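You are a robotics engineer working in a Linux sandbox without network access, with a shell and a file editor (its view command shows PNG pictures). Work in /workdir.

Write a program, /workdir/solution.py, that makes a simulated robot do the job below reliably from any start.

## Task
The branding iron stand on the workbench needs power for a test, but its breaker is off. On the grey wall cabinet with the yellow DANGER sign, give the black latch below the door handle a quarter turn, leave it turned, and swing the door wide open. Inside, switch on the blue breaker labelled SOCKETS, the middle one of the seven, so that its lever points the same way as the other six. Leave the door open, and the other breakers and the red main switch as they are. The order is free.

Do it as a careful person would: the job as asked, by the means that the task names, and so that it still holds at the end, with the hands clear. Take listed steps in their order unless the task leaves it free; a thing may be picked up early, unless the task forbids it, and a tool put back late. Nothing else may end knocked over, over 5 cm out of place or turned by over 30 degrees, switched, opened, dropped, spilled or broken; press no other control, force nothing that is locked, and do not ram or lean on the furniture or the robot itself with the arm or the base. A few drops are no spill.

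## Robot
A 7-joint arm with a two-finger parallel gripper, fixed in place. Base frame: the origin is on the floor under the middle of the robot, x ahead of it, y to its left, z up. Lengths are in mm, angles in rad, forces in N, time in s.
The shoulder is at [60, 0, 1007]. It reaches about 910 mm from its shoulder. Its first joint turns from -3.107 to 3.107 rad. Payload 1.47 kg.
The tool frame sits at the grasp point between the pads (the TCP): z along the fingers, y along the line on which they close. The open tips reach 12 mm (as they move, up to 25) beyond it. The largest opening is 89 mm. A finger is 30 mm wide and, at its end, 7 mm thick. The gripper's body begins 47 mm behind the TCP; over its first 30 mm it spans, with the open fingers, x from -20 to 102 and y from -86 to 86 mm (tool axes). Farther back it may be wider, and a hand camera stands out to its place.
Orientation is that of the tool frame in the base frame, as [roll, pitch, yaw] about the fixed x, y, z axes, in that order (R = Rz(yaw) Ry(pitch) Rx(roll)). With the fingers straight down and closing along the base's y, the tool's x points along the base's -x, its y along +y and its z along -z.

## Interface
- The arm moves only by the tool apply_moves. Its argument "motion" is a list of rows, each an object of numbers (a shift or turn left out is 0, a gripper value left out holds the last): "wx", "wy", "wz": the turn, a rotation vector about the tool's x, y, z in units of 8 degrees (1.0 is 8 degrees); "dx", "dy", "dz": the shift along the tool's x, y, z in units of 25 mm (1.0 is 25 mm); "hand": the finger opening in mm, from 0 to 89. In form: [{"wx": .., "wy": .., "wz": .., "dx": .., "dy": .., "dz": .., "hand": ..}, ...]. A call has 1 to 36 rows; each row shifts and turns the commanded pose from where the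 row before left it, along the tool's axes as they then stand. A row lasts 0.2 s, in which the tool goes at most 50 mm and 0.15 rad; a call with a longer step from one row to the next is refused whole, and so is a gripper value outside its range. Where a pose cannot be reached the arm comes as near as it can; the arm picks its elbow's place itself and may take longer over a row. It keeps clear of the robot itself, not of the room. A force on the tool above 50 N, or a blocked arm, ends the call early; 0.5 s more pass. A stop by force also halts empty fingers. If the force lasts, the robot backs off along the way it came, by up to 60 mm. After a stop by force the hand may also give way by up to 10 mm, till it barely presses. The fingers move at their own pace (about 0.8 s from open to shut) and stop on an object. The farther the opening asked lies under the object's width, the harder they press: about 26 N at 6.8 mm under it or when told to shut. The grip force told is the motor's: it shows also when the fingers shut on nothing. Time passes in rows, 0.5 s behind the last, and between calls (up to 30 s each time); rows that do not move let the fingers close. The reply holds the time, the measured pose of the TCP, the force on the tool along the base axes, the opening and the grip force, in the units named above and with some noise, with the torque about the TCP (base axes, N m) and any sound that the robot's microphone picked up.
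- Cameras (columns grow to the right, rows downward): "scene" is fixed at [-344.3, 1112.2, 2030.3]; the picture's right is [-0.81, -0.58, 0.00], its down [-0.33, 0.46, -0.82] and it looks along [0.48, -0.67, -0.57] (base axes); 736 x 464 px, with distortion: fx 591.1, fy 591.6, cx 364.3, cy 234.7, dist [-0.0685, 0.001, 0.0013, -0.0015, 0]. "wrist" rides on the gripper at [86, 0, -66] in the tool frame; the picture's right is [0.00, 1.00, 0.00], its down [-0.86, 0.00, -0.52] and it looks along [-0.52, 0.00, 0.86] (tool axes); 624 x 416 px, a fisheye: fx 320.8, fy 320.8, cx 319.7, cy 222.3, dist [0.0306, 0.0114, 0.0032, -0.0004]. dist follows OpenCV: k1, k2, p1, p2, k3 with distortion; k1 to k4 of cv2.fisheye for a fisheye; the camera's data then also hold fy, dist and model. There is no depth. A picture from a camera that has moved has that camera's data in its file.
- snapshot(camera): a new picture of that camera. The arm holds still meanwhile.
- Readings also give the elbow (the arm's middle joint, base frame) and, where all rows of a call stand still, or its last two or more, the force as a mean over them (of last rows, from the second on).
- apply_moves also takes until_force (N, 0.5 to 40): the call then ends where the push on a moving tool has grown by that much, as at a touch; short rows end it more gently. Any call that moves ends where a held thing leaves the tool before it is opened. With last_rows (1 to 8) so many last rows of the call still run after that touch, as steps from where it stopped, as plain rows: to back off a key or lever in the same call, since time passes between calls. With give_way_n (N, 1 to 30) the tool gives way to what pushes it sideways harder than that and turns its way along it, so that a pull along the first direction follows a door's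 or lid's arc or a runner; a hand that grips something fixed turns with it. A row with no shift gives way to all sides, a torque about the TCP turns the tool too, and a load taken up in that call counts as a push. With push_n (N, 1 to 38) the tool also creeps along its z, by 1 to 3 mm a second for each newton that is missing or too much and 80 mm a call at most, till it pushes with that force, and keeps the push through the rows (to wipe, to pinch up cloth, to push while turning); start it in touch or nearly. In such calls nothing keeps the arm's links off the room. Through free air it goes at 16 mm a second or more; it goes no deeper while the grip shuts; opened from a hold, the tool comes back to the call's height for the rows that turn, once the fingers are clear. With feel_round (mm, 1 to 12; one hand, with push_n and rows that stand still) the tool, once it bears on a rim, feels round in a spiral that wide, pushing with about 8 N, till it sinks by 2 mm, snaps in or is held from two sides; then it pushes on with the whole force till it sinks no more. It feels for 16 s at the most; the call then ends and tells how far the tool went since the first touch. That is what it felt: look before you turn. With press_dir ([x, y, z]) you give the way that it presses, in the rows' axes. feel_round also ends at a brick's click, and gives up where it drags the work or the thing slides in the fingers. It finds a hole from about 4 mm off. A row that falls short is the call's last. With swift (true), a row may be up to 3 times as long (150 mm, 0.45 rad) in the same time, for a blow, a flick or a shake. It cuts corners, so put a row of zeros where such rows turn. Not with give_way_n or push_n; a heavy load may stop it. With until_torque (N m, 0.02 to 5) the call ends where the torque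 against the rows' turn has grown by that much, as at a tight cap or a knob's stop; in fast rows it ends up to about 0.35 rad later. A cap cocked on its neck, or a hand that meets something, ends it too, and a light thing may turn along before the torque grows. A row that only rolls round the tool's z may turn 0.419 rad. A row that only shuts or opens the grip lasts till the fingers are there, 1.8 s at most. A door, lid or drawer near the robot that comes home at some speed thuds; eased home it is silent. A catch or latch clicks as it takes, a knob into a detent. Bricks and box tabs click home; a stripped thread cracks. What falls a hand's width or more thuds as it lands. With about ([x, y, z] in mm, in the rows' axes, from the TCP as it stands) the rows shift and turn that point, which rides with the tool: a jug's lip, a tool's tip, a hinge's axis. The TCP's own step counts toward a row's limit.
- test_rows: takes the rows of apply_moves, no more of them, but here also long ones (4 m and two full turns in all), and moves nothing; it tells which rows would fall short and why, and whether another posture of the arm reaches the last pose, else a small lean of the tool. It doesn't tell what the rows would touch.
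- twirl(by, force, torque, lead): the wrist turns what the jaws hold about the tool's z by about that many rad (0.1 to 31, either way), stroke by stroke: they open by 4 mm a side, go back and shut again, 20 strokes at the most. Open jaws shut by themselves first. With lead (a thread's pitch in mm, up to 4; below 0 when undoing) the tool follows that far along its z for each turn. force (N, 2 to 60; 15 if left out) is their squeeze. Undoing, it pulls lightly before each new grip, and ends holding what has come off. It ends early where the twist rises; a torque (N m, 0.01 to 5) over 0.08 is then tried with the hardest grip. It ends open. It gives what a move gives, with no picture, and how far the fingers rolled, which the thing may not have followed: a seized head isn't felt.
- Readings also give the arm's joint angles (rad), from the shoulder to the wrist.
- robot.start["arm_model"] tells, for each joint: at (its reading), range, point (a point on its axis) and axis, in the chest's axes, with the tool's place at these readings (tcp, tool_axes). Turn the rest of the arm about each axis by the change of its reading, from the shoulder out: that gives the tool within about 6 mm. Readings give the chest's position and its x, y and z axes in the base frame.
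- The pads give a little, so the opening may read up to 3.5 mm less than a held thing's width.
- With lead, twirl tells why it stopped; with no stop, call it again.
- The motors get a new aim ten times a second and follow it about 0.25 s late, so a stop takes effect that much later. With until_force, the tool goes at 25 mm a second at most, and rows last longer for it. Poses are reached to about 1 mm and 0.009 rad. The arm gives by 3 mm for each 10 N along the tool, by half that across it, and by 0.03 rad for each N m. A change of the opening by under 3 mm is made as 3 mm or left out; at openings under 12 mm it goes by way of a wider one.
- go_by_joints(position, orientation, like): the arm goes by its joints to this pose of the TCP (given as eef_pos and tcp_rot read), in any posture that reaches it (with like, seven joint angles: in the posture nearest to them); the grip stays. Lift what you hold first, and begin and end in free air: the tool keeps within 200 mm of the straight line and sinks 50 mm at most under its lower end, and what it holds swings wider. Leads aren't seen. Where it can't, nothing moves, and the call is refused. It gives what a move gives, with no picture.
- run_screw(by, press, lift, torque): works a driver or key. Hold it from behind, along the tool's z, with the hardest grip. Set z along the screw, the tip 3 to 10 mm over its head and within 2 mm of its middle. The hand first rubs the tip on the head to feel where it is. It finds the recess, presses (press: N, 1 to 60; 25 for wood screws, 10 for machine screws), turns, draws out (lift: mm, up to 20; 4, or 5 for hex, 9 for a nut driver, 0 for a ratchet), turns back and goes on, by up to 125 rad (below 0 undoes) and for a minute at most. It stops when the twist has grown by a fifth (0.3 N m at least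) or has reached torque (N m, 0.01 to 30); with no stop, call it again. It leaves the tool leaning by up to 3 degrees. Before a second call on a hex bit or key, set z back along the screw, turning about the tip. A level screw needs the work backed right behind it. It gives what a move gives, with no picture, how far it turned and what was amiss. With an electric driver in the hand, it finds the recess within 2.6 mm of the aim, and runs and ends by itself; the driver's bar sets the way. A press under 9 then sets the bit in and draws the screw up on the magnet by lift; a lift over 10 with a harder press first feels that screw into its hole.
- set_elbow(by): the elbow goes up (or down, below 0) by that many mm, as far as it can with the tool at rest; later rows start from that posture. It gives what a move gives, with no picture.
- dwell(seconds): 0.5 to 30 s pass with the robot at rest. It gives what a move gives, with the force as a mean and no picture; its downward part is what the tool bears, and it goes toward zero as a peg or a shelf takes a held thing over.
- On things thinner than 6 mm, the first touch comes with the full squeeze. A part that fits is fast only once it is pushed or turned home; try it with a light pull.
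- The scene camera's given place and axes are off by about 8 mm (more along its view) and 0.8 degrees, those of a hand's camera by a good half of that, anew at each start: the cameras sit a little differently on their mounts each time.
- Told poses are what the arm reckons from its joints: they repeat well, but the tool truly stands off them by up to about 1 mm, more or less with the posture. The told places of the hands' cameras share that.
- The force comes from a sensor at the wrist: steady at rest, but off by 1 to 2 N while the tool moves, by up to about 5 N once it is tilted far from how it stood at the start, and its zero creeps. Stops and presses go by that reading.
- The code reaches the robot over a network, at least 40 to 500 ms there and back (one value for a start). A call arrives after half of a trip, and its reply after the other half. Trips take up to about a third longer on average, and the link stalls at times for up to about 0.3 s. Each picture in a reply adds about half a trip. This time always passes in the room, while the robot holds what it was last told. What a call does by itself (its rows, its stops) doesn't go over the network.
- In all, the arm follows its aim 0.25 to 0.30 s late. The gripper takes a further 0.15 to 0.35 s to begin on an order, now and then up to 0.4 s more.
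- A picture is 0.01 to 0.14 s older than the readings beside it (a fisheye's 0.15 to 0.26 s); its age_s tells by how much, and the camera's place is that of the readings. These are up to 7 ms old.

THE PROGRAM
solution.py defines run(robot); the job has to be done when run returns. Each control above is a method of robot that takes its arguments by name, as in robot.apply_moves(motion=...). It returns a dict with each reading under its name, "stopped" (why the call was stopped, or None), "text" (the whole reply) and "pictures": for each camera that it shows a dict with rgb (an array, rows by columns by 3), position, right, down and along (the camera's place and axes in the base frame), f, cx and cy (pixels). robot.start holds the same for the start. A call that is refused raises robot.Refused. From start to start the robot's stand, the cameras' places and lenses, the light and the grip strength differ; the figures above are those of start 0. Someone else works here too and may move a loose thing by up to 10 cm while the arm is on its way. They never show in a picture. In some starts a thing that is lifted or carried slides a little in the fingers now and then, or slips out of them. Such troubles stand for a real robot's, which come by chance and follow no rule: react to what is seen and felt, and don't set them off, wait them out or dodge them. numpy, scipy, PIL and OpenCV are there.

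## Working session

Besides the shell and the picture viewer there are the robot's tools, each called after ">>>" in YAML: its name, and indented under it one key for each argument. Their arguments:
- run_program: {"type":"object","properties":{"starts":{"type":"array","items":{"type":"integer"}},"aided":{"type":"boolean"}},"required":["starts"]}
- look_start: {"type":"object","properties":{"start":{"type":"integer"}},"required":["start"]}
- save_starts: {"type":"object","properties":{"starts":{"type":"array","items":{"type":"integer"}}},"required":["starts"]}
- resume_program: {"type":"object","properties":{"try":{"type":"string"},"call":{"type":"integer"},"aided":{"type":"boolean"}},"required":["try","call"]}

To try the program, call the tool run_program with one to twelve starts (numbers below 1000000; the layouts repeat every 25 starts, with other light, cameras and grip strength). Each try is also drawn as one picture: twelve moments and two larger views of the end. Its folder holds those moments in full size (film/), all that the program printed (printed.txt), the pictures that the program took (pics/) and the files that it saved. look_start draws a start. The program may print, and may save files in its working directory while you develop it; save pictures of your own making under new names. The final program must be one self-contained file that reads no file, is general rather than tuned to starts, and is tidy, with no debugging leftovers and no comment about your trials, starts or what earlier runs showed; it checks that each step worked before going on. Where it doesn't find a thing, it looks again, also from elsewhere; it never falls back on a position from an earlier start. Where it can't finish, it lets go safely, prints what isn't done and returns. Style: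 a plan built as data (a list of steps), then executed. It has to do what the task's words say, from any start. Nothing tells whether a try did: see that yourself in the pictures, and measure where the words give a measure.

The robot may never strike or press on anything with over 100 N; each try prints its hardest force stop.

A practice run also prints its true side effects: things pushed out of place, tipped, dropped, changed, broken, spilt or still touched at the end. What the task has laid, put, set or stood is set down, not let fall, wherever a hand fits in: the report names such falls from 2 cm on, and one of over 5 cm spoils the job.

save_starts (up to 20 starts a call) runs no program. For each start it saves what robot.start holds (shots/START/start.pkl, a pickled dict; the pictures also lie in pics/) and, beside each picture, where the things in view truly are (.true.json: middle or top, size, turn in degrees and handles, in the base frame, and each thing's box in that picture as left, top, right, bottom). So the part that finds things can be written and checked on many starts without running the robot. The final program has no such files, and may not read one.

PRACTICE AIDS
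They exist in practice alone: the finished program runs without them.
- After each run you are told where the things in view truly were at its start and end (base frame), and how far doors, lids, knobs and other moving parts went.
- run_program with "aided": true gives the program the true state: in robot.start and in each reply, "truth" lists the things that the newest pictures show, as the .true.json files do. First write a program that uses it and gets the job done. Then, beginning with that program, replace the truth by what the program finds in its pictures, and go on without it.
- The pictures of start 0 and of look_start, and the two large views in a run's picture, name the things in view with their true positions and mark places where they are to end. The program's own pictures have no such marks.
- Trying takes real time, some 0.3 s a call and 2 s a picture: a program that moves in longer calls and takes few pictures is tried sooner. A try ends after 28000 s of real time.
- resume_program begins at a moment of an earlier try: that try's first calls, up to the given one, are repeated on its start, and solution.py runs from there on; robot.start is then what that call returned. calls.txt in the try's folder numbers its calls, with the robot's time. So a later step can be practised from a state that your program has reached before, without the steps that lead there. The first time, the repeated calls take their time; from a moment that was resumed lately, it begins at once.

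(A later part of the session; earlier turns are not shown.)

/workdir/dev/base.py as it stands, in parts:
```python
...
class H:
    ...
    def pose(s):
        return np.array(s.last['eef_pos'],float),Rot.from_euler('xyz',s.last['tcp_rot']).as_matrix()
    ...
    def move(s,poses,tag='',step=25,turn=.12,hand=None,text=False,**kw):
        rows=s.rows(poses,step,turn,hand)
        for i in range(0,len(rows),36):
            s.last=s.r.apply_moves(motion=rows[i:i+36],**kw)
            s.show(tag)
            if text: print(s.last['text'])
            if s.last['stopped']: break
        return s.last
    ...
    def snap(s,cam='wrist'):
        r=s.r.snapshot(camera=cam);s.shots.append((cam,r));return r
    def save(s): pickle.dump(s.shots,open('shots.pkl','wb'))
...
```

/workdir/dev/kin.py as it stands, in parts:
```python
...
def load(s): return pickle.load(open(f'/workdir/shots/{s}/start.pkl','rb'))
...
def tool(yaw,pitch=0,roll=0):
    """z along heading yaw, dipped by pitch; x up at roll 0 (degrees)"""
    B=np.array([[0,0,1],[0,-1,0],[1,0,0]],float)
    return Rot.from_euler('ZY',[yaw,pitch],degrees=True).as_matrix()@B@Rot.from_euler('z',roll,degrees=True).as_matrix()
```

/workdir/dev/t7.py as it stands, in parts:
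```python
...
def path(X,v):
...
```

```bash
cd /workdir; cat dev/plan.py; echo ------; cat dev/t8.py; echo -----; cat dev/mont.py; echo ----; cat runs/011_start1/printed.txt | cut -c1-220 | head -120
```

```text
from kin import *
np.set_printoptions(precision=2,suppress=True,linewidth=170)
A=Arm(load(1))
def follow(q,poses,step=15,turn=.08):
    out=[np.array(q,float)]
    for P,Q in poses:
        p,R,_,_=A.fk(out[-1]);P=np.array(P,float);rv=Rot.from_matrix(R.T@Q).as_rotvec()
        n=int(max(1,np.ceil(np.linalg.norm(P-p)/step),np.ceil(np.linalg.norm(rv)/turn)))
        for i in range(1,n+1):
            q=A.ik(p+(P-p)*i/n,R@Rot.from_rotvec(rv*i/n).as_matrix(),out[-1],30)
            if q is None: return out,False
            out.append(q)
    return out,True
def spheres(q):
    """rough sphere model; returns dict link -> (centres, radius)"""
    p,R,P,Ax=A.fk(q)
    S=P[0];E=P[3];W=P[5];F=P[6]
    L=lambda a,b,n:np.linspace(a,b,n)
    up=Ax[2];fo=Ax[4]
    d={}
    d['base']=(L(S-[0,0,270],S-[0,0,60],5),55)
    d['sh']=(np.array([S+Ax[1]*70,S-Ax[1]*10,S+Ax[1]*70+up*60]),55)
    d['upper']=(L(S+up*120,S+up*230,4),52)
    d['elbow']=(np.array([E+Ax[3]*50,E,E-Ax[3]*50]),52)
    d['fore']=(L(W-fo*270,W-fo*60,6),48)
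    d['wrist']=(np.array([W+Ax[5]*40,W,W-Ax[5]*40,p-R[:,2]*247,p-R[:,2]*200]),48)
    z=R[:,2];x=R[:,0];y=R[:,1]
    d['hand']=(np.array([p-z*150,p-z*110,p-z*85+y*30,p-z*85-y*30]),38)
    d['cam']=(np.array([p-z*75+x*90,p-z*100+x*55]),25)
    return d
def selfclear(q):
    d=spheres(q);m=1e9;who=None
    for a,bs in (('base',['fore','wrist','hand','cam','elbow']),('sh',['fore','wrist','hand','cam']),('upper',['wrist','hand','cam']),('elbow',['hand','cam']),('fore',['cam'])):
        for b in bs:
            c=np.linalg.norm(d[a][0][:,None]-d[b][0][None],axis=2).min()-d[a][1]-d[b][1]
            if c<m:m=c;who=a+'-'+b
    return m,who
def boxd(P,lo,hi):
    c=(np.array(lo)+hi)/2;h=(np.array(hi)-lo)/2;d=np.abs(P-c)-h
    return np.linalg.norm(np.maximum(d,0),axis=1)+np.minimum(d.max(1),0)
def envclear(q,X,th,skip=()):
    d=spheres(q);m=1e9;who=None
    c,s=np.cos(np.radians(th)),np.sin(np.radians(th))
    for k,(C,r) in d.items():
        if k in('base',)+tuple(skip):continue
        v=C-[X,630,0];D=np.c_[v[:,0]*c-v[:,1]*s,v[:,0]*s+v[:,1]*c,v[:,2]]
        obs={'door':boxd(D,[0,-562,1050],[18,0,1550]),'handle':boxd(D,[-47,-570,1120],[0,-495,1365]),
             'mast':np.hypot(C[:,0]+100,C[:,1]-178)-32,'head':boxd(C,[-165,105,1480],[5,260,1650]),
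             'bench':boxd(C,[X-560,-2000,0],[X+200,-150,955]),'iron':boxd(C,[X-200,-430,900],[X-130,-340,1260]),
             'switch':boxd(C,[X+35,-70,1220],[X+200,60,1480]),'side':boxd(C,[X+10,55,1050],[X+200,75,1550])}
        for o,dd in obs.items():
            if dd.min()-r<m:m=dd.min()-r;who=k+'-'+o
    return m,who
def lim(q): return np.minimum(q-A.rng[:,0],A.rng[:,1]-q).min()
def door(X,th,r,n=0,z=1300):
    """point r along the door from the hinge, n outward of its face"""
    t=np.radians(th)
    return np.array([X-r*np.sin(t)-n*np.cos(t),630-r*np.cos(t)+n*np.sin(t),z])
if __name__=='__main__':
    q=load(1)['joint angles'];R=A.fk(q)[1]
    o,ok=follow(q,[((300,50,1350),R)]);print(o[-1])
    o,ok=follow(o[-1],[((330,80,1350),tool(0,60,180))]);print(o[-1])
    for s in (0,1,2,18):
        q=np.array(load(s)['joint angles']);print(selfclear(q),envclear(q,522,0))
def report(o,X,th=0,skip=(),tag=''):
    ths=np.broadcast_to(th,len(o)) if np.ndim(th)==0 else np.interp(np.linspace(0,1,len(o)),np.linspace(0,1,len(th)),th)
    sc=min((selfclear(x) for x in o),key=lambda t:t[0]);ec=min((envclear(x,X,t,skip) for x,t in zip(o,ths)),key=lambda t:t[0])
    l=min(lim(x) for x in o)
    if tag is not None: print('%-8s lim %.2f self %.0f %s env %.0f %s'%(tag,l,*sc,*ec),o[-1],A.fk(o[-1])[2][3])
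    return min(l*250,sc[0],ec[0])
def jpath(a,b,n=30): return list(np.linspace(a,b,n))
def ikn(p,R,like,w=np.ones(7),q0=None):
    like=np.array(like,float)
    def f(q):
        pp,RR,_,_=A.fk(q)
        return np.r_[(pp-p)/3,Rot.from_matrix(RR@R.T).as_rotvec()*100,(q-like)*w]
    r=least_squares(f,np.clip(like if q0 is None else q0,A.rng[:,0]+.11,A.rng[:,1]-.11),bounds=(A.rng[:,0]+.1,A.rng[:,1]-.1))
    return r.x,np.linalg.norm(r.fun[:6])
------
from plan import *
def J(q,p,R,like,X,th,tag,skip=()):
    q1=A.ik(np.array(p,float),R,like);o=jpath(q,q1);report(o,X,th,skip,tag)
    P=np.array([A.fk(x)[0] for x in o]);d=P[-1]-P[0];d/=np.linalg.norm(d)
    print('       off line %.0f sink %.0f maxx %.0f'%(np.linalg.norm(np.cross(P-P[0],d),axis=1).max(),min(P[0,2],P[-1,2])-P[:,2].min(),P[:,0].max()));return q1
def C(q,poses,X,th,tag,skip=('hand',)):
    o,ok=follow(q,poses);report(o,X,th,skip,tag+str(int(ok)));return o[-1]
if __name__=='__main__':
  for s,X in ((1,522),(18,572),(0,622)):
    print('X',X)
    q=np.array(load(s)['joint angles']);p,R,_,_=A.fk(q)
    q=C(q,[((290,p[1],1340),R)],X,0,'up')
    q=J(q,(300,30,1350),tool(0,70,0),[0,-.5,0,1.5,0,1.7,0],X,0,'home')
    q=J(q,(300,110,1380),tool(30,5),[.1,-1,0,2.3,1.1,.6,-1.1],X,0,'look1')
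    q=J(q,(X-130,105,1220),tool(0),[.8,-.6,.05,2.75,1.2,-1.0,-.9],X,0,'look2')
    q=C(q,[((X-85,105,1150),tool(0)),((X-47,105,1150),tool(0)),((X-47,105,1150),tool(0,0,-95)),((X-85,105,1150),tool(0,0,-90)),((X-130,105,1260),tool(0,0,-30))],X,0,'latch')
    Rh=tool(25,18);g=door(X,0,524,38)
    q=J(q,g-Rh[:,2]*70,Rh,[.15,-.9,-.05,2.36,.75,.6,-.82],X,0,'preh',('hand',))
    q=C(q,[(g,Rh)],X,0,'handle')
    th=22;ths=np.linspace(0,th,8)
    q=C(q,[(door(X,t,524,38),tool(25+t*5/22,18)) for t in ths[1:]],X,ths,'pull')
    Re=tool(30,18);Rp=tool(100,15)
    q=C(q,[(door(X,th,524,38)-Re[:,2]*42,Re)],X,th,'off')
    q=C(q,[(door(X,th,640,55),tool(45,18)),(door(X,th,650,-65,1340),Rp),(door(X,th,500,-65,1340),Rp)],X,th,'round')
    ths=np.linspace(th,102,12)
    q=C(q,[(door(X,t,500-100*u,-40,1340),tool(100+5*u,15)) for t,u in zip(ths,np.linspace(0,1,12))],X,ths,'push')
    q=C(q,[(door(X,102,380,-120,1340),tool(100,15))],X,102,'away')
    q=J(q,(X-150,420,1340),tool(25,0),[.9,0,0,1.7,1.3,-.4,-1.3],X,102,'look3')
    q=C(q,[((X-60,350,1330),tool(20)),((X+50,350,1270),tool(20)),((X+50,350,1330),tool(20))],X,102,'brk')
-----
import sys
from PIL import Image
out,cols,scale=sys.argv[1],int(sys.argv[2]),float(sys.argv[3])
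ims=[Image.open(f).convert('RGB') for f in sys.argv[4:]]
ims=[i.resize((int(i.width*scale),int(i.height*scale)),Image.LANCZOS) for i in ims]
w=max(i.width for i in ims);h=max(i.height for i in ims)
W=Image.new('RGB',(w*cols,h*-(-len(ims)//cols)))
for k,i in enumerate(ims):W.paste(i,(k%cols*w,k//cols*h))
W.save(out)
----
home hops 4 t 6.3 p [ 330.3   20.1 1289.8] z [ 0.34  0.   -0.94] x [0.94 0.   0.34] q [0.227, -0.702, -0.045, 1.773, -0.091, 1.726, 0.155] el [-84.0, -35.9, 1264.9] F [-0.2, 0.1, -0.2] T [-0.01, -0.03, 0.0] w 88.8 0.2 st
look1 hops 16 t 22.1 p [ 329.6  100.3 1340. ] z [1. 0. 0.] x [-0.  0.  1.] q [1.061, -0.782, 0.185, 2.3, 1.716, -1.196, -1.62] el [-31.1, -143.9, 1251.0] F [0.4, 0.3, 0.3] T [0.0, 0.05, 0.0] w 88.8 0.1 stop None
look1b t 23.6 p [ 340.2  169.8 1340. ] z [0.91 0.42 0.  ] x [-0.  0.  1.] q [1.241, -0.89, 0.058, 2.332, 1.726, -0.855, -1.742] el [-6.0, -182.9, 1232.1] F [0.5, -0.1, -0.4] T [0.01, -0.03, 0.08] w 88.8 0.1 stop None
look2 hops 5 t 28.3 p [ 391.8  105.2 1219.8] z [ 1.  0. -0.] x [ 0. -0.  1.] q [0.822, -0.733, 0.208, 2.744, 1.4, -0.981, -1.021] el [-56.0, -107.9, 1259.1] F [0.1, 0.2, 0.4] T [0.0, 0.07, 0.02] w 88.8 0.0 stop None
l1 t 29.8 p [ 436.8  104.4 1150. ] z [ 1. -0. -0.] x [0. 0. 1.] q [0.738, -0.485, 0.098, 2.899, 0.995, -1.075, -0.564] el [-10.0, -57.0, 1290.1] F [0.3, 0.2, 0.3] T [0.0, 0.05, 0.0] w 40.0 0.1 stop None
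l2 t 32.1 p [ 475.8  105.1 1150.7] z [1.   0.   0.01] x [-0.01  0.    1.  ] q [0.681, -0.368, 0.007, 2.831, 0.808, -1.065, -0.471] el [16.0, -35.0, 1299.0] F [0.1, 0.5, 0.2] T [0.0, 0.03, -0.04] w 40.0 0.2 stop None
grip t 33.4 p [ 475.6  105.8 1150.8] z [1. 0. 0.] x [-0.  0.  1.] q [0.681, -0.37, 0.007, 2.831, 0.806, -1.065, -0.471] el [16.0, -35.0, 1299.0] F [0.4, 2.6, 0.1] T [-0.07, 0.02, 0.11] w 16.0 21.2 stop None
turn t 35.4 p [ 475.4  106.1 1151.3] z [ 1.  0. -0.] x [-0.    0.49  0.87] q [0.621, -0.374, 0.066, 2.827, 0.82, -1.044, -0.979] el [11.0, -30.9, 1299.0] F [0.5, 3.5, 1.9] T [0.24, -0.1, 0.1] w 16.0 22.5 stop None

turn t 37.4 p [ 475.5  106.3 1151. ] z [1. 0. 0.] x [-0.    0.86  0.5 ] q [0.517, -0.379, 0.157, 2.836, 0.803, -1.019, -1.466] el [3.9, -22.9, 1297.8] F [-0.1, 4.5, 2.6] T [0.18, 0.03, 0.15] w 16.0 22.1 stop None

turn t 39.2 p [ 475.6  106.3 1150.8] z [ 1.  0. -0.] x [-0.    1.    0.08] q [0.459, -0.384, 0.208, 2.838, 0.798, -1.004, -1.894] el [-1.0, -17.9, 1297.9] F [-0.2, 5.2, 3.2] T [0.23, 0.12, 0.02] w 16.0 21.9 stop None
, 1.0]]
turn t 40.2 p [ 475.6  106.4 1150.7] z [ 1.  0. -0.] x [-0.  1.  0.] q [0.442, -0.387, 0.223, 2.838, 0.799, -0.998, -1.972] el [-1.8, -15.9, 1298.1] F [-0.1, 6.0, 2.8] T [0.23, -0.09, 0.15] w 16.0 21.7 stop None

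turn t 41.0 p [ 475.6  106.4 1150.6] z [ 1.  0. -0.] x [-0.    1.   -0.07] q [0.426, -0.387, 0.237, 2.84, 0.798, -0.997, -2.035] el [-3.1, -15.0, 1298.0] F [0.2, 6.6, 2.2] T [0.17, 0.05, 0.1] w 16.0 21.5 stop None

turn t 41.8 p [ 474.9  105.8 1150.7] z [ 1. -0.  0.] x [ 0.    0.99 -0.13] q [0.414, -0.389, 0.25, 2.843, 0.796, -0.997, -2.086] el [-4.0, -14.1, 1297.0] F [1.0, 7.8, 2.3] T [0.76, 0.06, 0.07] w 17.6 22.0 stop None

grip t 43.8 p [ 474.9  105.5 1150.6] z [ 1. -0.  0.] x [ 0.    0.99 -0.11] q [0.415, -0.387, 0.246, 2.843, 0.794, -1.0, -2.07] el [-3.0, -14.0, 1297.9] F [0.0, 0.3, 0.2] T [0.0, 0.03, -0.01] w 40.0 0.1 stop None
back t 46.6 p [ 392.9  107.  1259.1] z [ 1.   -0.01 -0.  ] x [0.01 0.53 0.85] q [0.651, -0.757, 0.307, 2.59, 1.543, -0.857, -1.763] el [-81.0, -87.0, 1253.9] F [0.8, 0.4, 0.5] T [0.01, 0.1, -0.02] w 40.0 0.0 stop None
preh hops 2 t 49.9 p [ 423.    77.2 1321.6] z [ 0.86  0.4  -0.31] x [0.28 0.13 0.95] q [0.3, -0.991, -0.106, 2.429, 0.344, 0.485, -0.452] el [-145.2, -69.1, 1211.1] F [0.1, 0.3, 0.3] T [-0.04, 0.05, 0.01] w 40.0 0.0 stop
grip t 51.0 p [ 423.1   77.4 1321.6] z [ 0.86  0.4  -0.31] x [0.28 0.13 0.95] q [0.298, -0.991, -0.105, 2.429, 0.346, 0.485, -0.452] el [-145.2, -69.1, 1211.1] F [0.5, 0.1, 0.1] T [-0.03, 0.04, 0.05] w 33.9 0.2 stop None
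h1 t 54.7 p [ 484.7  106.5 1299.7] z [ 0.86  0.4  -0.31] x [0.29 0.13 0.95] q [0.375, -0.773, -0.11, 2.391, 0.379, 0.302, -0.478] el [-94.0, -66.9, 1253.1] F [0.3, 0.1, 0.3] T [-0.04, 0.06, 0.04] w 33.9 0.0 stop None
grip t 56.2 p [ 484.7  106.1 1299.6] z [ 0.86  0.4  -0.31] x [0.29 0.13 0.95] q [0.374, -0.773, -0.11, 2.391, 0.379, 0.3, -0.478] el [-94.0, -66.9, 1253.1] F [0.4, -1.3, 0.3] T [0.04, 0.05, 0.08] w 11.5 22.0 stop None
pull t 57.4 p [ 455.   109.  1299.8] z [ 0.86  0.41 -0.31] x [0.28 0.13 0.95] q [0.347, -0.878, -0.073, 2.452, 0.374, 0.335, -0.45] el [-119.2, -69.1, 1235.1] F [0.2, -1.5, -0.1] T [0.05, 0.03, -0.03] w 11.5 22.8 stop No
pull t 58.5 p [ 426.7  113.2 1299.7] z [ 0.85  0.43 -0.3 ] x [0.27 0.13 0.95] q [0.335, -0.972, -0.049, 2.496, 0.368, 0.391, -0.428] el [-140.0, -71.9, 1214.9] F [0.6, 0.0, 0.1] T [0.27, 0.03, -0.03] w 11.5 21.8 stop Non
pull t 60.5 p [ 399.   119.1 1299.7] z [ 0.85  0.43 -0.31] x [0.28 0.14 0.95] q [0.307, -1.063, -0.009, 2.522, 0.361, 0.463, -0.384] el [-159.0, -70.0, 1195.0] F [0.9, 0.3, -2.6] T [0.22, 0.01, -0.04] w 11.5 22.3 stop No
pull t 61.7 p [ 370.6  126.8 1299.7] z [ 0.84  0.45 -0.31] x [0.27 0.14 0.95] q [0.304, -1.157, 0.021, 2.555, 0.363, 0.513, -0.354] el [-176.2, -73.1, 1173.0] F [0.4, -1.0, -5.3] T [0.36, 0.04, 0.01] w 11.5 22.0 stop Non
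pull t 62.8 p [ 343.9  135.4 1299.9] z [ 0.84  0.45 -0.3 ] x [0.27 0.14 0.95] q [0.291, -1.241, 0.061, 2.574, 0.365, 0.572, -0.309] el [-190.0, -71.8, 1150.9] F [0.5, -0.1, -5.6] T [0.3, 0.08, 0.01] w 11.5 22.0 stop None
pull t 64.0 p [ 316.3  146.4 1300.1] z [ 0.83  0.46 -0.31] x [0.27 0.15 0.95] q [0.286, -1.319, 0.103, 2.581, 0.365, 0.644, -0.264] el [-201.0, -70.9, 1131.1] F [0.1, -0.8, -6.2] T [0.49, 0.1, -0.04] w 11.5 21.8 stop Non
pull t 65.3 p [ 290.   158.3 1300.4] z [ 0.82  0.48 -0.3 ] x [0.26 0.15 0.95] q [0.298, -1.391, 0.14, 2.59, 0.375, 0.691, -0.225] el [-209.0, -75.0, 1110.9] F [0.4, -0.5, -3.7] T [0.56, 0.1, -0.04] w 11.5 22.0 stop None
grip t 67.4 p [ 290.2  158.4 1300.4] z [ 0.82  0.48 -0.31] x [0.26 0.17 0.95] q [0.297, -1.386, 0.141, 2.585, 0.367, 0.698, -0.232] el [-209.2, -74.0, 1112.3] F [0.6, 0.0, -0.2] T [-0.01, 0.01, 0.09] w 28.5 0.1 stop None
off t 69.1 p [ 255.8  137.9 1312.6] z [ 0.82  0.48 -0.31] x [0.27 0.15 0.95] q [0.288, -1.487, 0.099, 2.545, 0.339, 0.84, -0.206] el [-216.8, -77.1, 1083.8] F [0.3, 0.0, -0.5] T [0.02, -0.04, 0.05] w 28.5 0.0 stop None
round t 70.5 p [ 231.    57.3 1299.6] z [ 0.67  0.67 -0.31] x [0.22 0.22 0.95] q [0.454, -1.613, -0.239, 2.515, 0.25, 1.075, -0.454] el [-199.0, -140.9, 1045.9] F [0.6, 0.3, -0.7] T [0.01, -0.01, 0.1] w 0.0 16.5 stop Non
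round t 73.0 p [ 339.7    3.4 1340.6] z [-0.17  0.95 -0.26] x [-0.04  0.25  0.97] q [1.405, -1.243, -0.84, 1.745, 0.257, 1.611, -0.955] el [55.1, -268.9, 1133.9] F [0.5, -0.5, -0.8] T [0.13, 0.04, 0.1] w 0.0 15.8 stop No
in t 74.9 p [ 394.8  142.  1339.5] z [-0.17  0.95 -0.26] x [-0.04  0.25  0.97] q [1.583, -1.061, -0.887, 1.836, 0.302, 1.285, -1.028] el [103.9, -238.8, 1179.1] F [0.7, -0.9, -1.0] T [0.15, 0.06, 0.12] w 0.0 16.0 stop No
push22 t 76.3 p [ 371.3  150.7 1340.7] z [-0.17  0.95 -0.26] x [-0.04  0.25  0.97] q [1.539, -1.091, -0.824, 1.915, 0.307, 1.244, -0.998] el [91.0, -245.0, 1173.9] F [0.9, -0.8, -0.8] T [0.13, 0.06, 0.15] w 0.0 16.3 stop
[('d door latch', 90.0), ('n board door', 22.2), ('kets breaker', -30.0), ('heat breaker', 30.0), ('door breaker', 30.0), (' main switch', 90.0), ('ghts breaker', 30.0), ('ines breaker', 30.0), ('air breaker', 30.0)]
push28 t 78.0 p [ 322.5  178.9 1338.8] z [-0.18  0.95 -0.27] x [-0.05  0.26  0.96] q [1.463, -1.121, -0.705, 2.059, 0.353, 1.162, -0.962] el [67.1, -248.8, 1171.1] F [0.6, -1.1, -0.9] T [0.16, 0.05, 0.1] w 0.0 16.7 stop 
push35 t 79.5 p [ 277.6  211.  1339.5] z [-0.18  0.95 -0.26] x [-0.05  0.25  0.97] q [1.417, -1.143, -0.585, 2.185, 0.407, 1.054, -0.929] el [51.1, -249.9, 1168.1] F [0.6, -0.9, -0.4] T [0.09, 0.04, 0.09] w 0.0 16.0 stop
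push41 t 81.1 p [ 237.3  248.6 1340.9] z [-0.19  0.95 -0.26] x [-0.05  0.25  0.97] q [1.431, -1.134, -0.482, 2.26, 0.452, 0.951, -0.878] el [50.0, -247.2, 1172.9] F [0.6, -0.5, -0.8] T [0.12, 0.06, 0.13] w 0.0 16.1 stop 
[('d door latch', 90.0), ('n board door', 42.5), ('kets breaker', -30.0), ('heat breaker', 30.0), ('ines breaker', 30.0), (' main switch', 90.0), ('air breaker', 30.0)]
push48 t 82.7 p [ 202.4  287.6 1340. ] z [-0.19  0.95 -0.26] x [-0.05  0.25  0.97] q [1.443, -1.096, -0.379, 2.318, 0.51, 0.829, -0.848] el [49.0, -239.0, 1183.8] F [0.6, -0.7, -0.7] T [0.13, 0.04, 0.1] w 0.0 16.1 stop N
push54 t 84.3 p [ 171.3  331.8 1340.5] z [-0.2   0.94 -0.26] x [-0.05  0.25  0.97] q [1.485, -1.014, -0.293, 2.33, 0.565, 0.707, -0.831] el [56.1, -223.0, 1205.0] F [0.5, -0.8, -0.5] T [0.1, 0.05, 0.1] w 0.0 16.3 stop No
push61 t 85.9 p [ 148.5  376.3 1339.8] z [-0.21  0.94 -0.26] x [-0.05  0.25  0.97] q [1.538, -0.904, -0.237, 2.309, 0.618, 0.59, -0.829] el [65.9, -198.9, 1227.9] F [1.2, -1.2, -0.4] T [0.08, 0.07, 0.16] w 0.0 16.1 stop 
[('d door latch', 90.0), ('n board door', 62.2)]
push67 t 87.6 p [ 129.2  424.  1340.5] z [-0.21  0.94 -0.26] x [-0.06  0.25  0.97] q [1.593, -0.766, -0.199, 2.253, 0.663, 0.483, -0.834] el [73.8, -166.1, 1253.9] F [0.4, -0.7, -0.5] T [0.09, 0.05, 0.08] w 0.0 16.2 stop
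push74 t 89.1 p [ 116.7  472.1 1340.2] z [-0.23  0.94 -0.26] x [-0.06  0.25  0.97] q [1.67, -0.614, -0.213, 2.162, 0.712, 0.415, -0.873] el [84.1, -125.1, 1276.0] F [0.6, -0.8, -0.4] T [0.08, 0.05, 0.09] w 0.0 16.0 stop 
push80 t 90.7 p [ 109.5  520.3 1340.7] z [-0.23  0.94 -0.26] x [-0.06  0.25  0.97] q [1.735, -0.459, -0.237, 2.049, 0.766, 0.361, -0.916] el [86.1, -81.0, 1292.1] F [1.2, -1.1, -0.4] T [0.11, 0.06, 0.14] w 0.0 16.1 stop 
[('d door latch', 90.0), ('n board door', 82.3)]
push87 t 92.2 p [ 107.8  568.5 1339.7] z [-0.24  0.94 -0.26] x [-0.06  0.25  0.97] q [1.796, -0.298, -0.293, 1.906, 0.845, 0.365, -0.977] el [83.0, -34.0, 1302.1] F [0.3, -0.8, -0.8] T [0.12, 0.05, 0.05] w 0.0 16.3 stop 
push93 t 93.6 p [ 112.   615.4 1340.3] z [-0.25  0.93 -0.26] x [-0.07  0.25  0.97] q [1.817, -0.131, -0.347, 1.735, 0.946, 0.412, -1.045] el [75.0, 14.8, 1304.0] F [0.5, -0.5, 0.0] T [0.04, 0.04, 0.09] w 0.0 16.4 stop No
push100 t 94.9 p [ 121.5  659.4 1340. ] z [-0.25  0.93 -0.26] x [-0.07  0.25  0.97] q [1.784, 0.04, -0.374, 1.552, 1.031, 0.478, -1.077] el [66.1, 62.9, 1297.9] F [0.0, -1.1, -0.6] T [0.12, 0.04, 0.0] w 0.0 16.5 stop Non
[('d door latch', 90.0), ('n board door', 101.5)]
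away t 96.6 p [ 126.9  577.7 1339.9] z [-0.17  0.95 -0.26] x [-0.05  0.26  0.97] q [1.831, -0.271, -0.34, 1.888, 0.773, 0.314, -0.902] el [85.1, -25.0, 1303.1] F [0.3, -0.9, -0.4] T [0.06, 0.03, 0.06] w 0.0 16.4 stop Non
look3 hops 4 t 101.2 p [ 371.7  419.9 1339.6] z [0.91 0.42 0.  ] x [-0. -0.  1.] q [1.232, -0.058, 0.183, 1.787, 1.47, -0.983, -1.375] el [63.1, 36.0, 1302.1] F [0.5, 0.1, -0.1] T [-0.02, 0.0, 0.06] w 0.0 15.8 stop None
look4 t 102.7 p [ 401.9  350.2 1339.9] z [ 1. -0.  0.] x [-0.  0.  1.] q [1.201, 0.126, 0.168, 1.553, 1.529, -1.374, -1.461] el [84.0, 85.0, 1291.1] F [0.1, 0.2, 0.6] T [0.0, 0.08, 0.01] w 0.0 16.3 stop None
[{'name': 'distribution board door', 'centre': [245.0, 679.0, 1300.0], 'handles': [[16.0, 771.0, 1300.0]], 'moves': 'turns', 'axis': [0.0, 0.0, -1.0], 'pivot': [522.0, 630.0, 1050.0], 'now': 101.6, 'shut_open': [0.0, 110
look5 t 104.3 p [ 502.4  350.  1300.6] z [ 1.  0. -0.] x [ 0. -0.  1.] q [0.983, 0.223, 0.183, 1.569, 1.438, -1.18, -1.333] el [115.9, 101.0, 1281.0] F [-0.1, -0.2, -0.2] T [-0.01, -0.02, 0.05] w 0.0 16.6 stop None
look6 t 105.6 p [ 501.7  350.5 1299.8] z [ 0.96  0.26 -0.  ] x [0. 0. 1.] q [0.922, -0.016, 0.164, 1.901, 1.288, -0.862, -1.148] el [82.1, 42.7, 1301.1] F [0.4, 0.4, 0.4] T [-0.03, 0.07, 0.02] w 0.0 15.7 stop None
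```

```bash
cd /workdir; ls runs/011_start1 runs/011_start1/pics; cat runs/011_start1/calls.txt | cut -c1-120 | tail -30; python3 dev/mont.py /tmp/m1.png 2 1 $(ls runs/011_start1/pics/*wrist.png | head -6)
```

```text
runs/011_start1:
calls.txt
film
film.png
pics
printed.txt
shots.pkl
solution.py

runs/011_start1/pics:
000_scene.json
000_scene.png
000_wrist.json
000_wrist.png
024_wrist.json
024_wrist.png
027_wrist.json
027_wrist.png
033_wrist.json
033_wrist.png
036_wrist.json
036_wrist.png
050_wrist.json
050_wrist.png
054_wrist.json
054_wrist.png
057_wrist.json
057_wrist.png
067_wrist.json
067_wrist.png
068_scene.json
068_scene.png
070_wrist.json
070_wrist.png
072_wrist.json
072_wrist.png
075_wrist.json
075_wrist.png
077_wrist.json
077_wrist.png
078_scene.json
078_scene.png
080_wrist.json
080_wrist.png
081_scene.json
081_scene.png
083_wrist.json
083_wrist.png
088_wrist.json
088_wrist.png
092_wrist.json
092_wrist.png
097_wrist.json
097_wrist.png
102_wrist.json
102_wrist.png
103_scene.json
103_scene.png
105_wrist.json
105_wrist.png
111_wrist.json
111_wrist.png
113_wrist.json
113_wrist.png
115_wrist.json
115_wrist.png
118_wrist.json
118_wrist.png
119_scene.json
119_scene.png
74 79.5 s apply_moves
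75 81.1 s apply_moves
76 81.1 s snapshot
77 82.7 s apply_moves
78 84.3 s apply_moves
79 85.9 s apply_moves
80 86.0 s snapshot
81 87.6 s apply_moves
82 89.1 s apply_moves
83 90.7 s apply_moves
84 90.8 s snapshot
85 92.2 s apply_moves
86 93.6 s apply_moves
87 94.9 s apply_moves
88 95.0 s snapshot
89 95.0 s snapshot
90 96.6 s apply_moves
91 96.7 s snapshot
92 97.8 s go_by_joints
93 98.9 s go_by_joints
94 100.1 s go_by_joints
95 101.2 s go_by_joints
96 101.3 s snapshot
97 102.7 s apply_moves
98 102.7 s snapshot
99 104.3 s apply_moves
100 104.4 s snapshot
101 105.6 s apply_moves
102 105.6 s snapshot
103 105.7 s snapshot
```

View /tmp/m1.png

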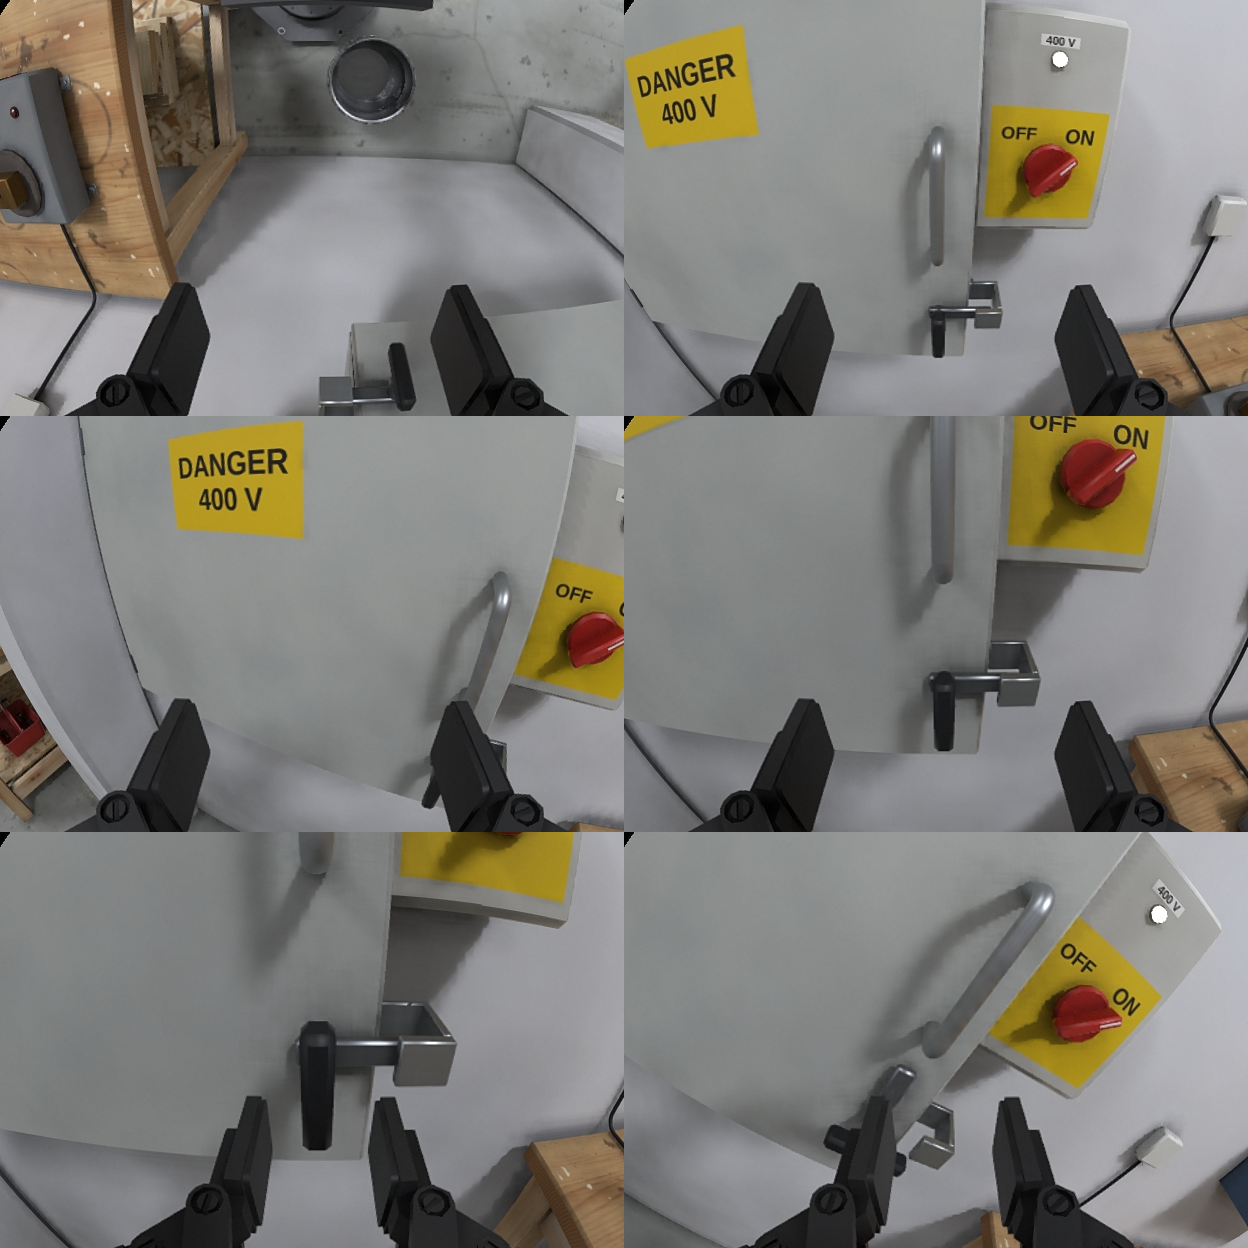

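View /workdir/start0/pics/000_scene.png

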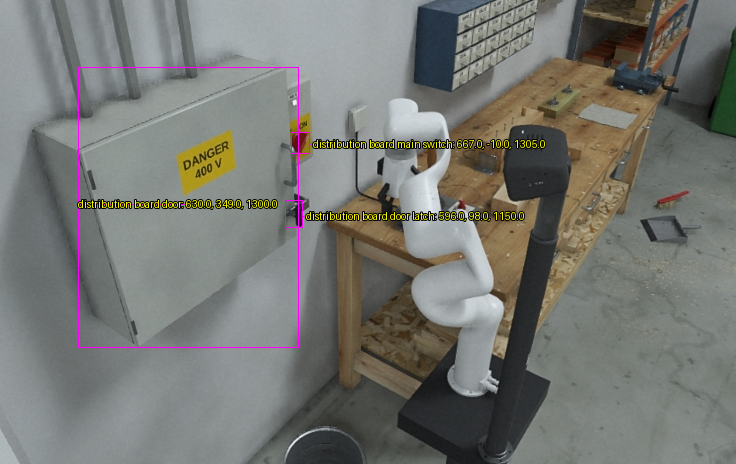

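```bash
cd /workdir; P=runs/011_start1/pics; python3 dev/mont.py /tmp/m1.png 2 1 $P/111_wrist.png $P/113_wrist.png $P/115_wrist.png $P/118_wrist.png; python3 -c "
import pickle
s=pickle.load(open('runs/011_start1/shots.pkl','rb'))
for t in s[-3][1]['truth']: print(t)
"
```

```text
{'name': 'distribution board door', 'centre': [245.0, 679.0, 1300.0], 'handles': [[16.0, 771.0, 1300.0]], 'moves': 'turns', 'axis': [0.0, 0.0, -1.0], 'pivot': [522.0, 630.0, 1050.0], 'now': 101.6, 'shut_open': [0.0, 110.0]}
{'name': 'sockets breaker', 'centre': [598.0, 350.0, 1287.0], 'handles': [[593.0, 350.0, 1284.0]], 'moves': 'turns', 'axis': [0.0, 1.0, 0.0], 'pivot': [612.0, 350.0, 1295.0], 'now': -30.0, 'shut_open': [-30.0, 30.0]}
{'name': 'lights breaker', 'centre': [598.0, 280.0, 1303.0], 'handles': [[593.0, 280.0, 1306.0]], 'moves': 'turns', 'axis': [0.0, 1.0, 0.0], 'pivot': [612.0, 280.0, 1295.0], 'now': 30.0, 'shut_open': [-30.0, 30.0]}
{'name': 'machines breaker', 'centre': [598.0, 420.0, 1303.0], 'handles': [[593.0, 420.0, 1306.0]], 'moves': 'turns', 'axis': [0.0, 1.0, 0.0], 'pivot': [612.0, 420.0, 1295.0], 'now': 30.0, 'shut_open': [-30.0, 30.0]}
{'name': 'door breaker', 'centre': [598.0, 210.0, 1303.0], 'handles': [[593.0, 210.0, 1306.0]], 'moves': 'turns', 'axis': [0.0, 1.0, 0.0], 'pivot': [612.0, 210.0, 1295.0], 'now': 30.0, 'shut_open': [-30.0, 30.0]}
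{'name': 'air breaker', 'centre': [598.0, 490.0, 1303.0], 'handles': [[593.0, 490.0, 1306.0]], 'moves': 'turns', 'axis': [0.0, 1.0, 0.0], 'pivot': [612.0, 490.0, 1295.0], 'now': 30.0, 'shut_open': [-30.0, 30.0]}
{'name': 'heat breaker', 'centre': [598.0, 140.0, 1303.0], 'handles': [[593.0, 140.0, 1306.0]], 'moves': 'turns', 'axis': [0.0, 1.0, 0.0], 'pivot': [612.0, 140.0, 1295.0], 'now': 30.0, 'shut_open': [-30.0, 30.0]}
{'name': 'crane breaker', 'centre': [598.0, 560.0, 1303.0], 'handles': [[593.0, 560.0, 1306.0]], 'moves': 'turns', 'axis': [0.0, 1.0, 0.0], 'pivot': [612.0, 560.0, 1295.0], 'now': 30.0, 'shut_open': [-30.0, 30.0]}
{'name': 'distribution board main switch', 'centre': [567.0, -10.0, 1305.0], 'handles': [[558.0, -10.0, 1305.0]], 'moves': 'turns', 'axis': [1.0, 0.0, 0.0], 'pivot': [580.0, -10.0, 1305.0], 'now': 90.0, 'shut_open': [0.0, 90.0]}
```

View /tmp/m1.png

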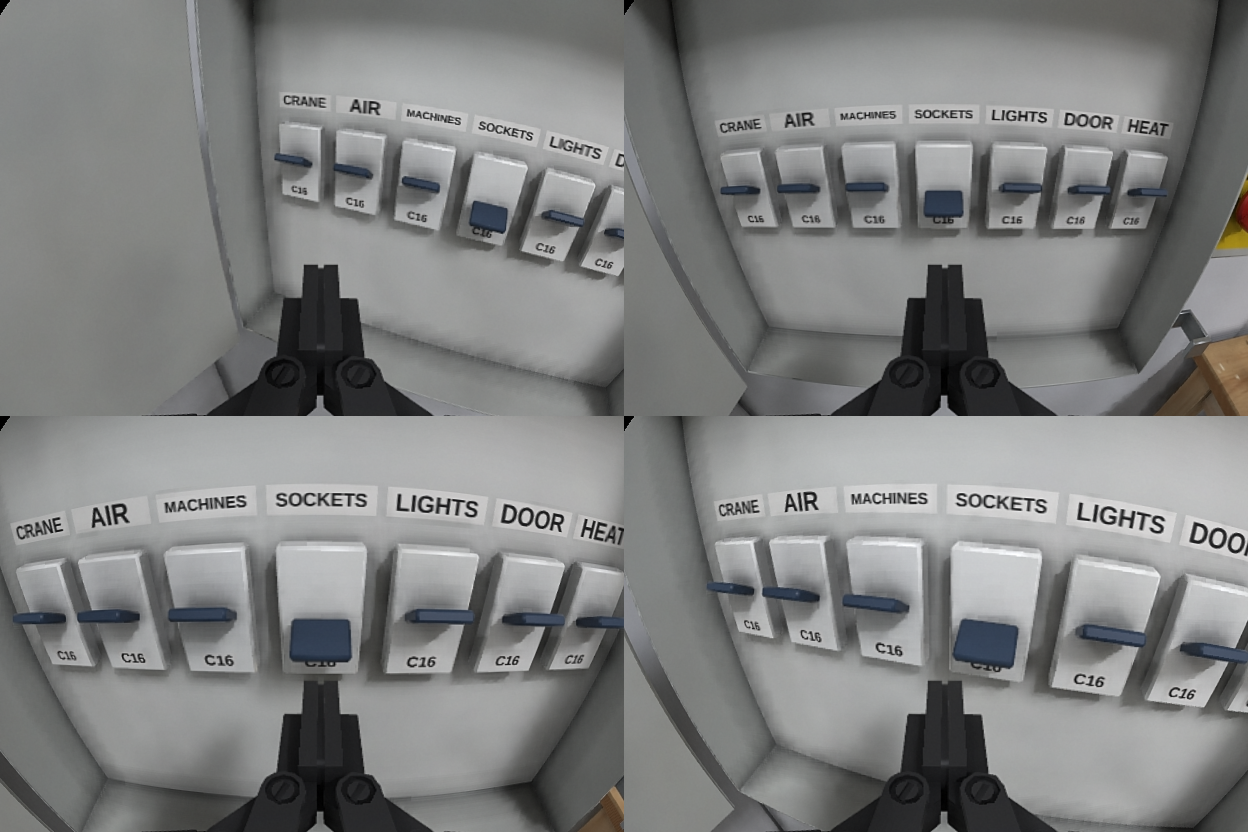

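```bash
cd /workdir; cat > solution.py <<'EOF'
import sys
sys.path.insert(0,'/workdir/dev')
from base import *
from plan import door,A
def run(robot):
    h=H(robot)
    X=522
    R=tool(15,15)
    off=R[:,2]*25+R[:,0]*15
    def at(x,z): return (np.array([x,350,z])-off,R)
    h.move([at(X+30,1262)],'pre');h.snap()
    h.move([at(X+75,1262)],'in',until_force=5,step=5);h.snap()
    for z in range(1270,1312,3):
        h.move([at(X+75,z)],'up%d'%z,step=3)
        h.last=robot.dwell(seconds=.5);print('   F',h.last['force'],h.last['text'].split('chest axes')[1][60:],h.pose()[0]+off)
        r=h.snap();print([(t['name'][-12:],t.get('now')) for t in r['truth'] if 'sock' in t['name']])
        if abs(h.last['force'][2])>25:break
    h.move([at(X+20,1290)],'out');h.snap()
    h.move([((X-20,350,1300),tool(15))],'look6');h.snap()
    h.save()
EOF
```

```text
(no output)
```

>>> resume_program:
  try: "011_start1"
  call: 101
  aided: true

```text
start 1: the program ran to its end; ended at 142 s after 50 calls; force stops 0; side effects: none; picture: runs/012_start1/film.png
truly, at the start (base frame, mm): distribution board door latch middle [496.0, 98.0, 1150.0], turned to -0.0 degrees (shut 0.0, open 90.0); distribution board door middle [530.0, 349.0, 1300.0], turned to 0.0 degrees (shut 0.0, open 110.0); distribution board main switch middle [567.0, -10.0, 1305.0], turned to 90.0 degrees (shut 0.0, open 90.0)
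truly, at the end (base frame, mm): distribution board door middle [245.0, 679.0, 1300.0], turned to 101.6 degrees (shut 0.0, open 110.0); sockets breaker middle [598.0, 350.0, 1303.0], turned to 30.0 degrees (shut -30.0, open 30.0); lights breaker middle [598.0, 280.0, 1303.0], turned to 30.0 degrees (shut -30.0, open 30.0); machines breaker middle [598.0, 420.0, 1303.0], turned to 30.0 degrees (shut -30.0, open 30.0); door breaker middle [598.0, 210.0, 1303.0], turned to 30.0 degrees (shut -30.0, open 30.0); air breaker middle [598.0, 490.0, 1303.0], turned to 30.0 degrees (shut -30.0, open 30.0); heat breaker middle [598.0, 140.0, 1303.0], turned to 30.0 degrees (shut -30.0, open 30.0); crane breaker middle [598.0, 560.0, 1303.0], turned to 30.0 degrees (shut -30.0, open 30.0); distribution board main switch middle [567.0, -10.0, 1305.0], turned to 90.0 degrees (shut 0.0, open 90.0)
truly, parts that move: distribution board door latch turns from 0 (shut) to 90 (open) degrees: -0 at the start, -0 to 90 on the way, 90 at the end; distribution board door turns from 0 (shut) to 110 (open) degrees: 0 at the start, 0 to 101.6 on the way, 101.6 at the end; distribution board main switch turns from 0 (shut) to 90 (open) degrees: 90 at the start, 90 to 90 on the way, 90 at the end; sockets breaker turns from -30 (shut) to 30 (open) degrees: -30 at the start, -30 to 30 on the way, 30 at the end; lights breaker turns from -30 (shut) to 30 (open) degrees: 30 at the start, 30 to 30 on the way, 30 at the end; machines breaker turns from -30 (shut) to 30 (open) degrees: 30 at the start, 30 to 30 on the way, 30 at the end; door breaker turns from -30 (shut) to 30 (open) degrees: 30 at the start, 30 to 30 on the way, 30 at the end; air breaker turns from -30 (shut) to 30 (open) degrees: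 30 at the start, 30 to 30 on the way, 30 at the end
.93  0.25 -0.26] x [0.25 0.06 0.97] q [0.794, 0.171, 0.15, 1.382, 1.969, -0.724, -1.906] el [124.9, 76.9, 1286.9] F [0.0, 0.1, -0.3] T [0.0, -0.04, 0.02] w 0.0 16.9 stop None
   F [0.1, 0.2, -0.1]  [ 597.28  350.65 1291.12]
[('kets breaker', 14.0)]
up1294 t 127.4 p [ 569.2  342.4 1286.2] z [ 0.94  0.24 -0.26] x [0.25 0.07 0.97] q [0.794, 0.178, 0.154, 1.361, 1.976, -0.744, -1.927] el [126.1, 79.0, 1285.9] F [-0.1, 0.0, 0.2] T [-0.01, 0.02, 0.04] w 0.0 16.2 stop None
   F [0.0, 0.2, 0.1]  [ 596.28  349.45 1294.42]
[('kets breaker', 14.3)]
up1297 t 129.3 p [ 570.2  342.5 1287.2] z [ 0.93  0.25 -0.26] x [0.25 0.07 0.97] q [0.785, 0.175, 0.155, 1.358, 1.991, -0.731, -1.937] el [125.9, 78.2, 1287.0] F [-0.3, 0.1, -1.7] T [-0.01, 0.04, 0.06] w 0.0 15.8 stop None
   F [-0.4, -0.2, -2.6]  [ 597.28  349.75 1295.62]
[('kets breaker', 15.6)]
up1300 t 131.4 p [ 570.1  342.6 1291.6] z [ 0.93  0.24 -0.26] x [0.25 0.06 0.97] q [0.785, 0.194, 0.164, 1.314, 2.009, -0.759, -1.967] el [129.8, 82.0, 1285.1] F [-1.4, -1.6, -4.5] T [-0.02, 0.1, -0.06] w 0.0 16.1 stop None
   F [-1.0, -2.0, -6.0]  [ 596.98  350.15 1299.92]
[('kets breaker', 29.4)]
up1303 t 133.5 p [ 569.7  342.9 1292.2] z [ 0.93  0.25 -0.27] x [0.26 0.07 0.96] q [0.777, 0.188, 0.168, 1.311, 2.025, -0.752, -1.986] el [128.9, 81.0, 1285.0] F [-1.6, -1.8, -9.8] T [-0.05, 0.29, -0.02] w 0.0 16.3 stop None
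   F [-1.7, -1.3, -11.4] , 1.0]] [ 596.78  350.15 1300.22]
[('kets breaker', 30.0)]
up1306 t 135.7 p [ 569.7  342.9 1292.6] z [ 0.93  0.25 -0.27] x [0.26 0.07 0.96] q [0.771, 0.201, 0.175, 1.283, 2.047, -0.768, -2.019] el [132.0, 83.0, 1284.0] F [-3.5, -3.1, -19.5] T [-0.07, 0.5, -0.07] w 0.0 15.7 stop None
   F [-3.5, -3.3, -19.3] , 1.0]] [ 596.78  350.15 1300.62]
[('kets breaker', 30.0)]
up1309 t 138.0 p [ 569.7  342.8 1292.6] z [ 0.93  0.25 -0.27] x [0.26 0.08 0.96] q [0.768, 0.197, 0.176, 1.29, 2.047, -0.763, -2.023] el [131.0, 82.1, 1284.1] F [-5.7, -5.5, -28.9] T [-0.11, 0.75, -0.14] w 0.0 16.2 stop None
   F [-5.9, -5.7, -28.8] , 1.0]] [ 596.78  350.05 1300.62]
[('kets breaker', 30.0)]
out t 140.3 p [ 515.9  342.3 1298.3] z [ 0.94  0.26 -0.22] x [0.21 0.05 0.98] q [0.855, 0.035, 0.19, 1.569, 1.838, -0.791, -1.735] el [93.1, 53.0, 1298.0] F [0.2, 0.0, 0.1] T [-0.02, 0.01, 0.06] w 0.0 16.3 stop None
look6 t 141.5 p [ 501.6  350.2 1299.3] z [ 0.97  0.25 -0.  ] x [0. 0. 1.] q [0.88, -0.007, 0.209, 1.885, 1.309, -0.873, -1.168] el [82.9, 44.9, 1300.0] F [0.2, -0.1, 0.3] T [-0.01, 0.05, 0.07] w 0.0 16.5 stop None
```

```bash
cd /workdir; grep -v '^up' runs/012_start1/printed.txt | cut -c1-200; cat runs/012_start1/calls.txt | tail -5; ls runs/012_start1/pics | tail -8
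```

```text
pre t 106.8 p [ 525.   342.8 1254.2] z [ 0.93  0.25 -0.25] x [0.25 0.06 0.97] q [0.885, 0.044, 0.145, 1.686, 1.773, -0.759, -1.613] el [95.0, 55.1, 1296.9] F [-0.1, 0.0, 0.3] T [-0.03, 0.04, 0.01] w 0
in t 109.3 p [ 569.9  342.7 1253.1] z [ 0.93  0.25 -0.27] x [0.26 0.07 0.96] q [0.826, 0.141, 0.12, 1.538, 1.847, -0.691, -1.728] el [119.1, 73.2, 1290.1] F [-0.3, 0.0, -0.2] T [-0.01, -0.04, 0.02] w 
   F [0.0, 0.5, 0.2]  [ 597.08  349.75 1270.32]
[('kets breaker', -30.0)]
   F [0.0, 0.1, 0.1]  [ 597.28  350.05 1273.22]
[('kets breaker', -30.0)]
   F [-0.5, -0.8, -3.1]  [ 597.18  350.15 1275.02]
[('kets breaker', -30.0)]
   F [-2.7, -2.0, -8.8]  [ 596.88  350.05 1275.42]
[('kets breaker', -29.2)]
   F [-6.2, -4.1, -9.5]  [ 596.08  350.35 1276.32]
[('kets breaker', -26.9)]
   F [-1.3, 0.6, -1.4]  [ 597.48  350.15 1294.62]
[('kets breaker', 14.0)]
   F [0.3, 0.2, 0.1]  [ 597.28  349.45 1288.22]
[('kets breaker', 14.0)]
   F [0.1, 0.2, -0.1]  [ 597.28  350.65 1291.12]
[('kets breaker', 14.0)]
   F [0.0, 0.2, 0.1]  [ 596.28  349.45 1294.42]
[('kets breaker', 14.3)]
   F [-0.4, -0.2, -2.6]  [ 597.28  349.75 1295.62]
[('kets breaker', 15.6)]
   F [-1.0, -2.0, -6.0]  [ 596.98  350.15 1299.92]
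[('kets breaker', 29.4)]
   F [-1.7, -1.3, -11.4] , 1.0]] [ 596.78  350.15 1300.22]
[('kets breaker', 30.0)]
   F [-3.5, -3.3, -19.3] , 1.0]] [ 596.78  350.15 1300.62]
[('kets breaker', 30.0)]
   F [-5.9, -5.7, -28.8] , 1.0]] [ 596.78  350.05 1300.62]
[('kets breaker', 30.0)]
out t 140.3 p [ 515.9  342.3 1298.3] z [ 0.94  0.26 -0.22] x [0.21 0.05 0.98] q [0.855, 0.035, 0.19, 1.569, 1.838, -0.791, -1.735] el [93.1, 53.0, 1298.0] F [0.2, 0.0, 0.1] T [-0.02, 0.01, 0.06] w 0.0
look6 t 141.5 p [ 501.6  350.2 1299.3] z [ 0.97  0.25 -0.  ] x [0. 0. 1.] q [0.88, -0.007, 0.209, 1.885, 1.309, -0.873, -1.168] el [82.9, 44.9, 1300.0] F [0.2, -0.1, 0.3] T [-0.01, 0.05, 0.07] w 0.0 1
147 139.1 s snapshot
148 140.3 s apply_moves
149 140.3 s snapshot
150 141.5 s apply_moves
151 141.6 s snapshot
166_wrist.json
166_wrist.png
170_wrist.json
170_wrist.png
172_wrist.json
172_wrist.png
174_wrist.json
174_wrist.png
```

```bash
cd /workdir; sed -n 25,45p runs/011_start1/calls.txt; cat > solution.py <<'EOF'
import sys
sys.path.insert(0,'/workdir/dev')
from base import *
def run(robot):
    h=H(robot)
    def go(tag,n=1,**kw):
        row={k:v for k,v in kw.items() if k in('dx','dy','dz','wx','wy','wz','hand')} or dict(dx=0)
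        o={k:v for k,v in kw.items() if k not in row}
        h.last=robot.apply_moves(motion=[row]*n,**o);l=h.last;p,R=h.pose()
        print('%-10s'%tag,l['time_s'],p,'roll %.1f'%np.degrees(np.arctan2(R[1,0],R[2,0])),l['force'],l['ft_torque'],l['grip_width'],l['stopped'])
    go('still',2);go('shut',hand=0);go('still',2)
    for i in range(3): go('y+2',dy=.08);go('still',2)
    for i in range(6): go('y-2',dy=-.08)
    go('still',2);go('still',2)
    for i in range(3): go('y+2',dy=.08)
    for i in range(3): go('x+2',dx=.08)
    go('give',3,give_way_n=1);go('still',2)
    go('y+6',3,dy=.08)
    go('give',5,give_way_n=1);go('still',2)
    go('cw',10,wz=.2,until_torque=.4);go('still',2);print(h.last['text'])
    go('ccw',4,wz=-.5)
    go('ccw',16,wz=-.5,give_way_n=2);go('still',2)
    go('ccw',30,wz=-.15,until_torque=.2);print(h.last['text']);go('still',2)
    print(h.snap()['truth'])
    go('open',hand=45);go('still',2);go('still',2)
    print(h.snap()['truth'])
EOF
```

```text
25 25.5 s go_by_joints
26 26.5 s go_by_joints
27 27.4 s go_by_joints
28 28.3 s go_by_joints
29 28.4 s snapshot
30 29.8 s apply_moves
31 29.9 s snapshot
32 32.1 s apply_moves
33 33.4 s apply_moves
34 35.4 s apply_moves
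35 37.4 s apply_moves
36 39.2 s apply_moves
37 40.2 s apply_moves
38 41.0 s apply_moves
39 41.8 s apply_moves
40 43.8 s apply_moves
41 46.6 s apply_moves
42 46.6 s snapshot
43 48.2 s go_by_joints
44 49.9 s go_by_joints
45 51.0 s apply_moves
```

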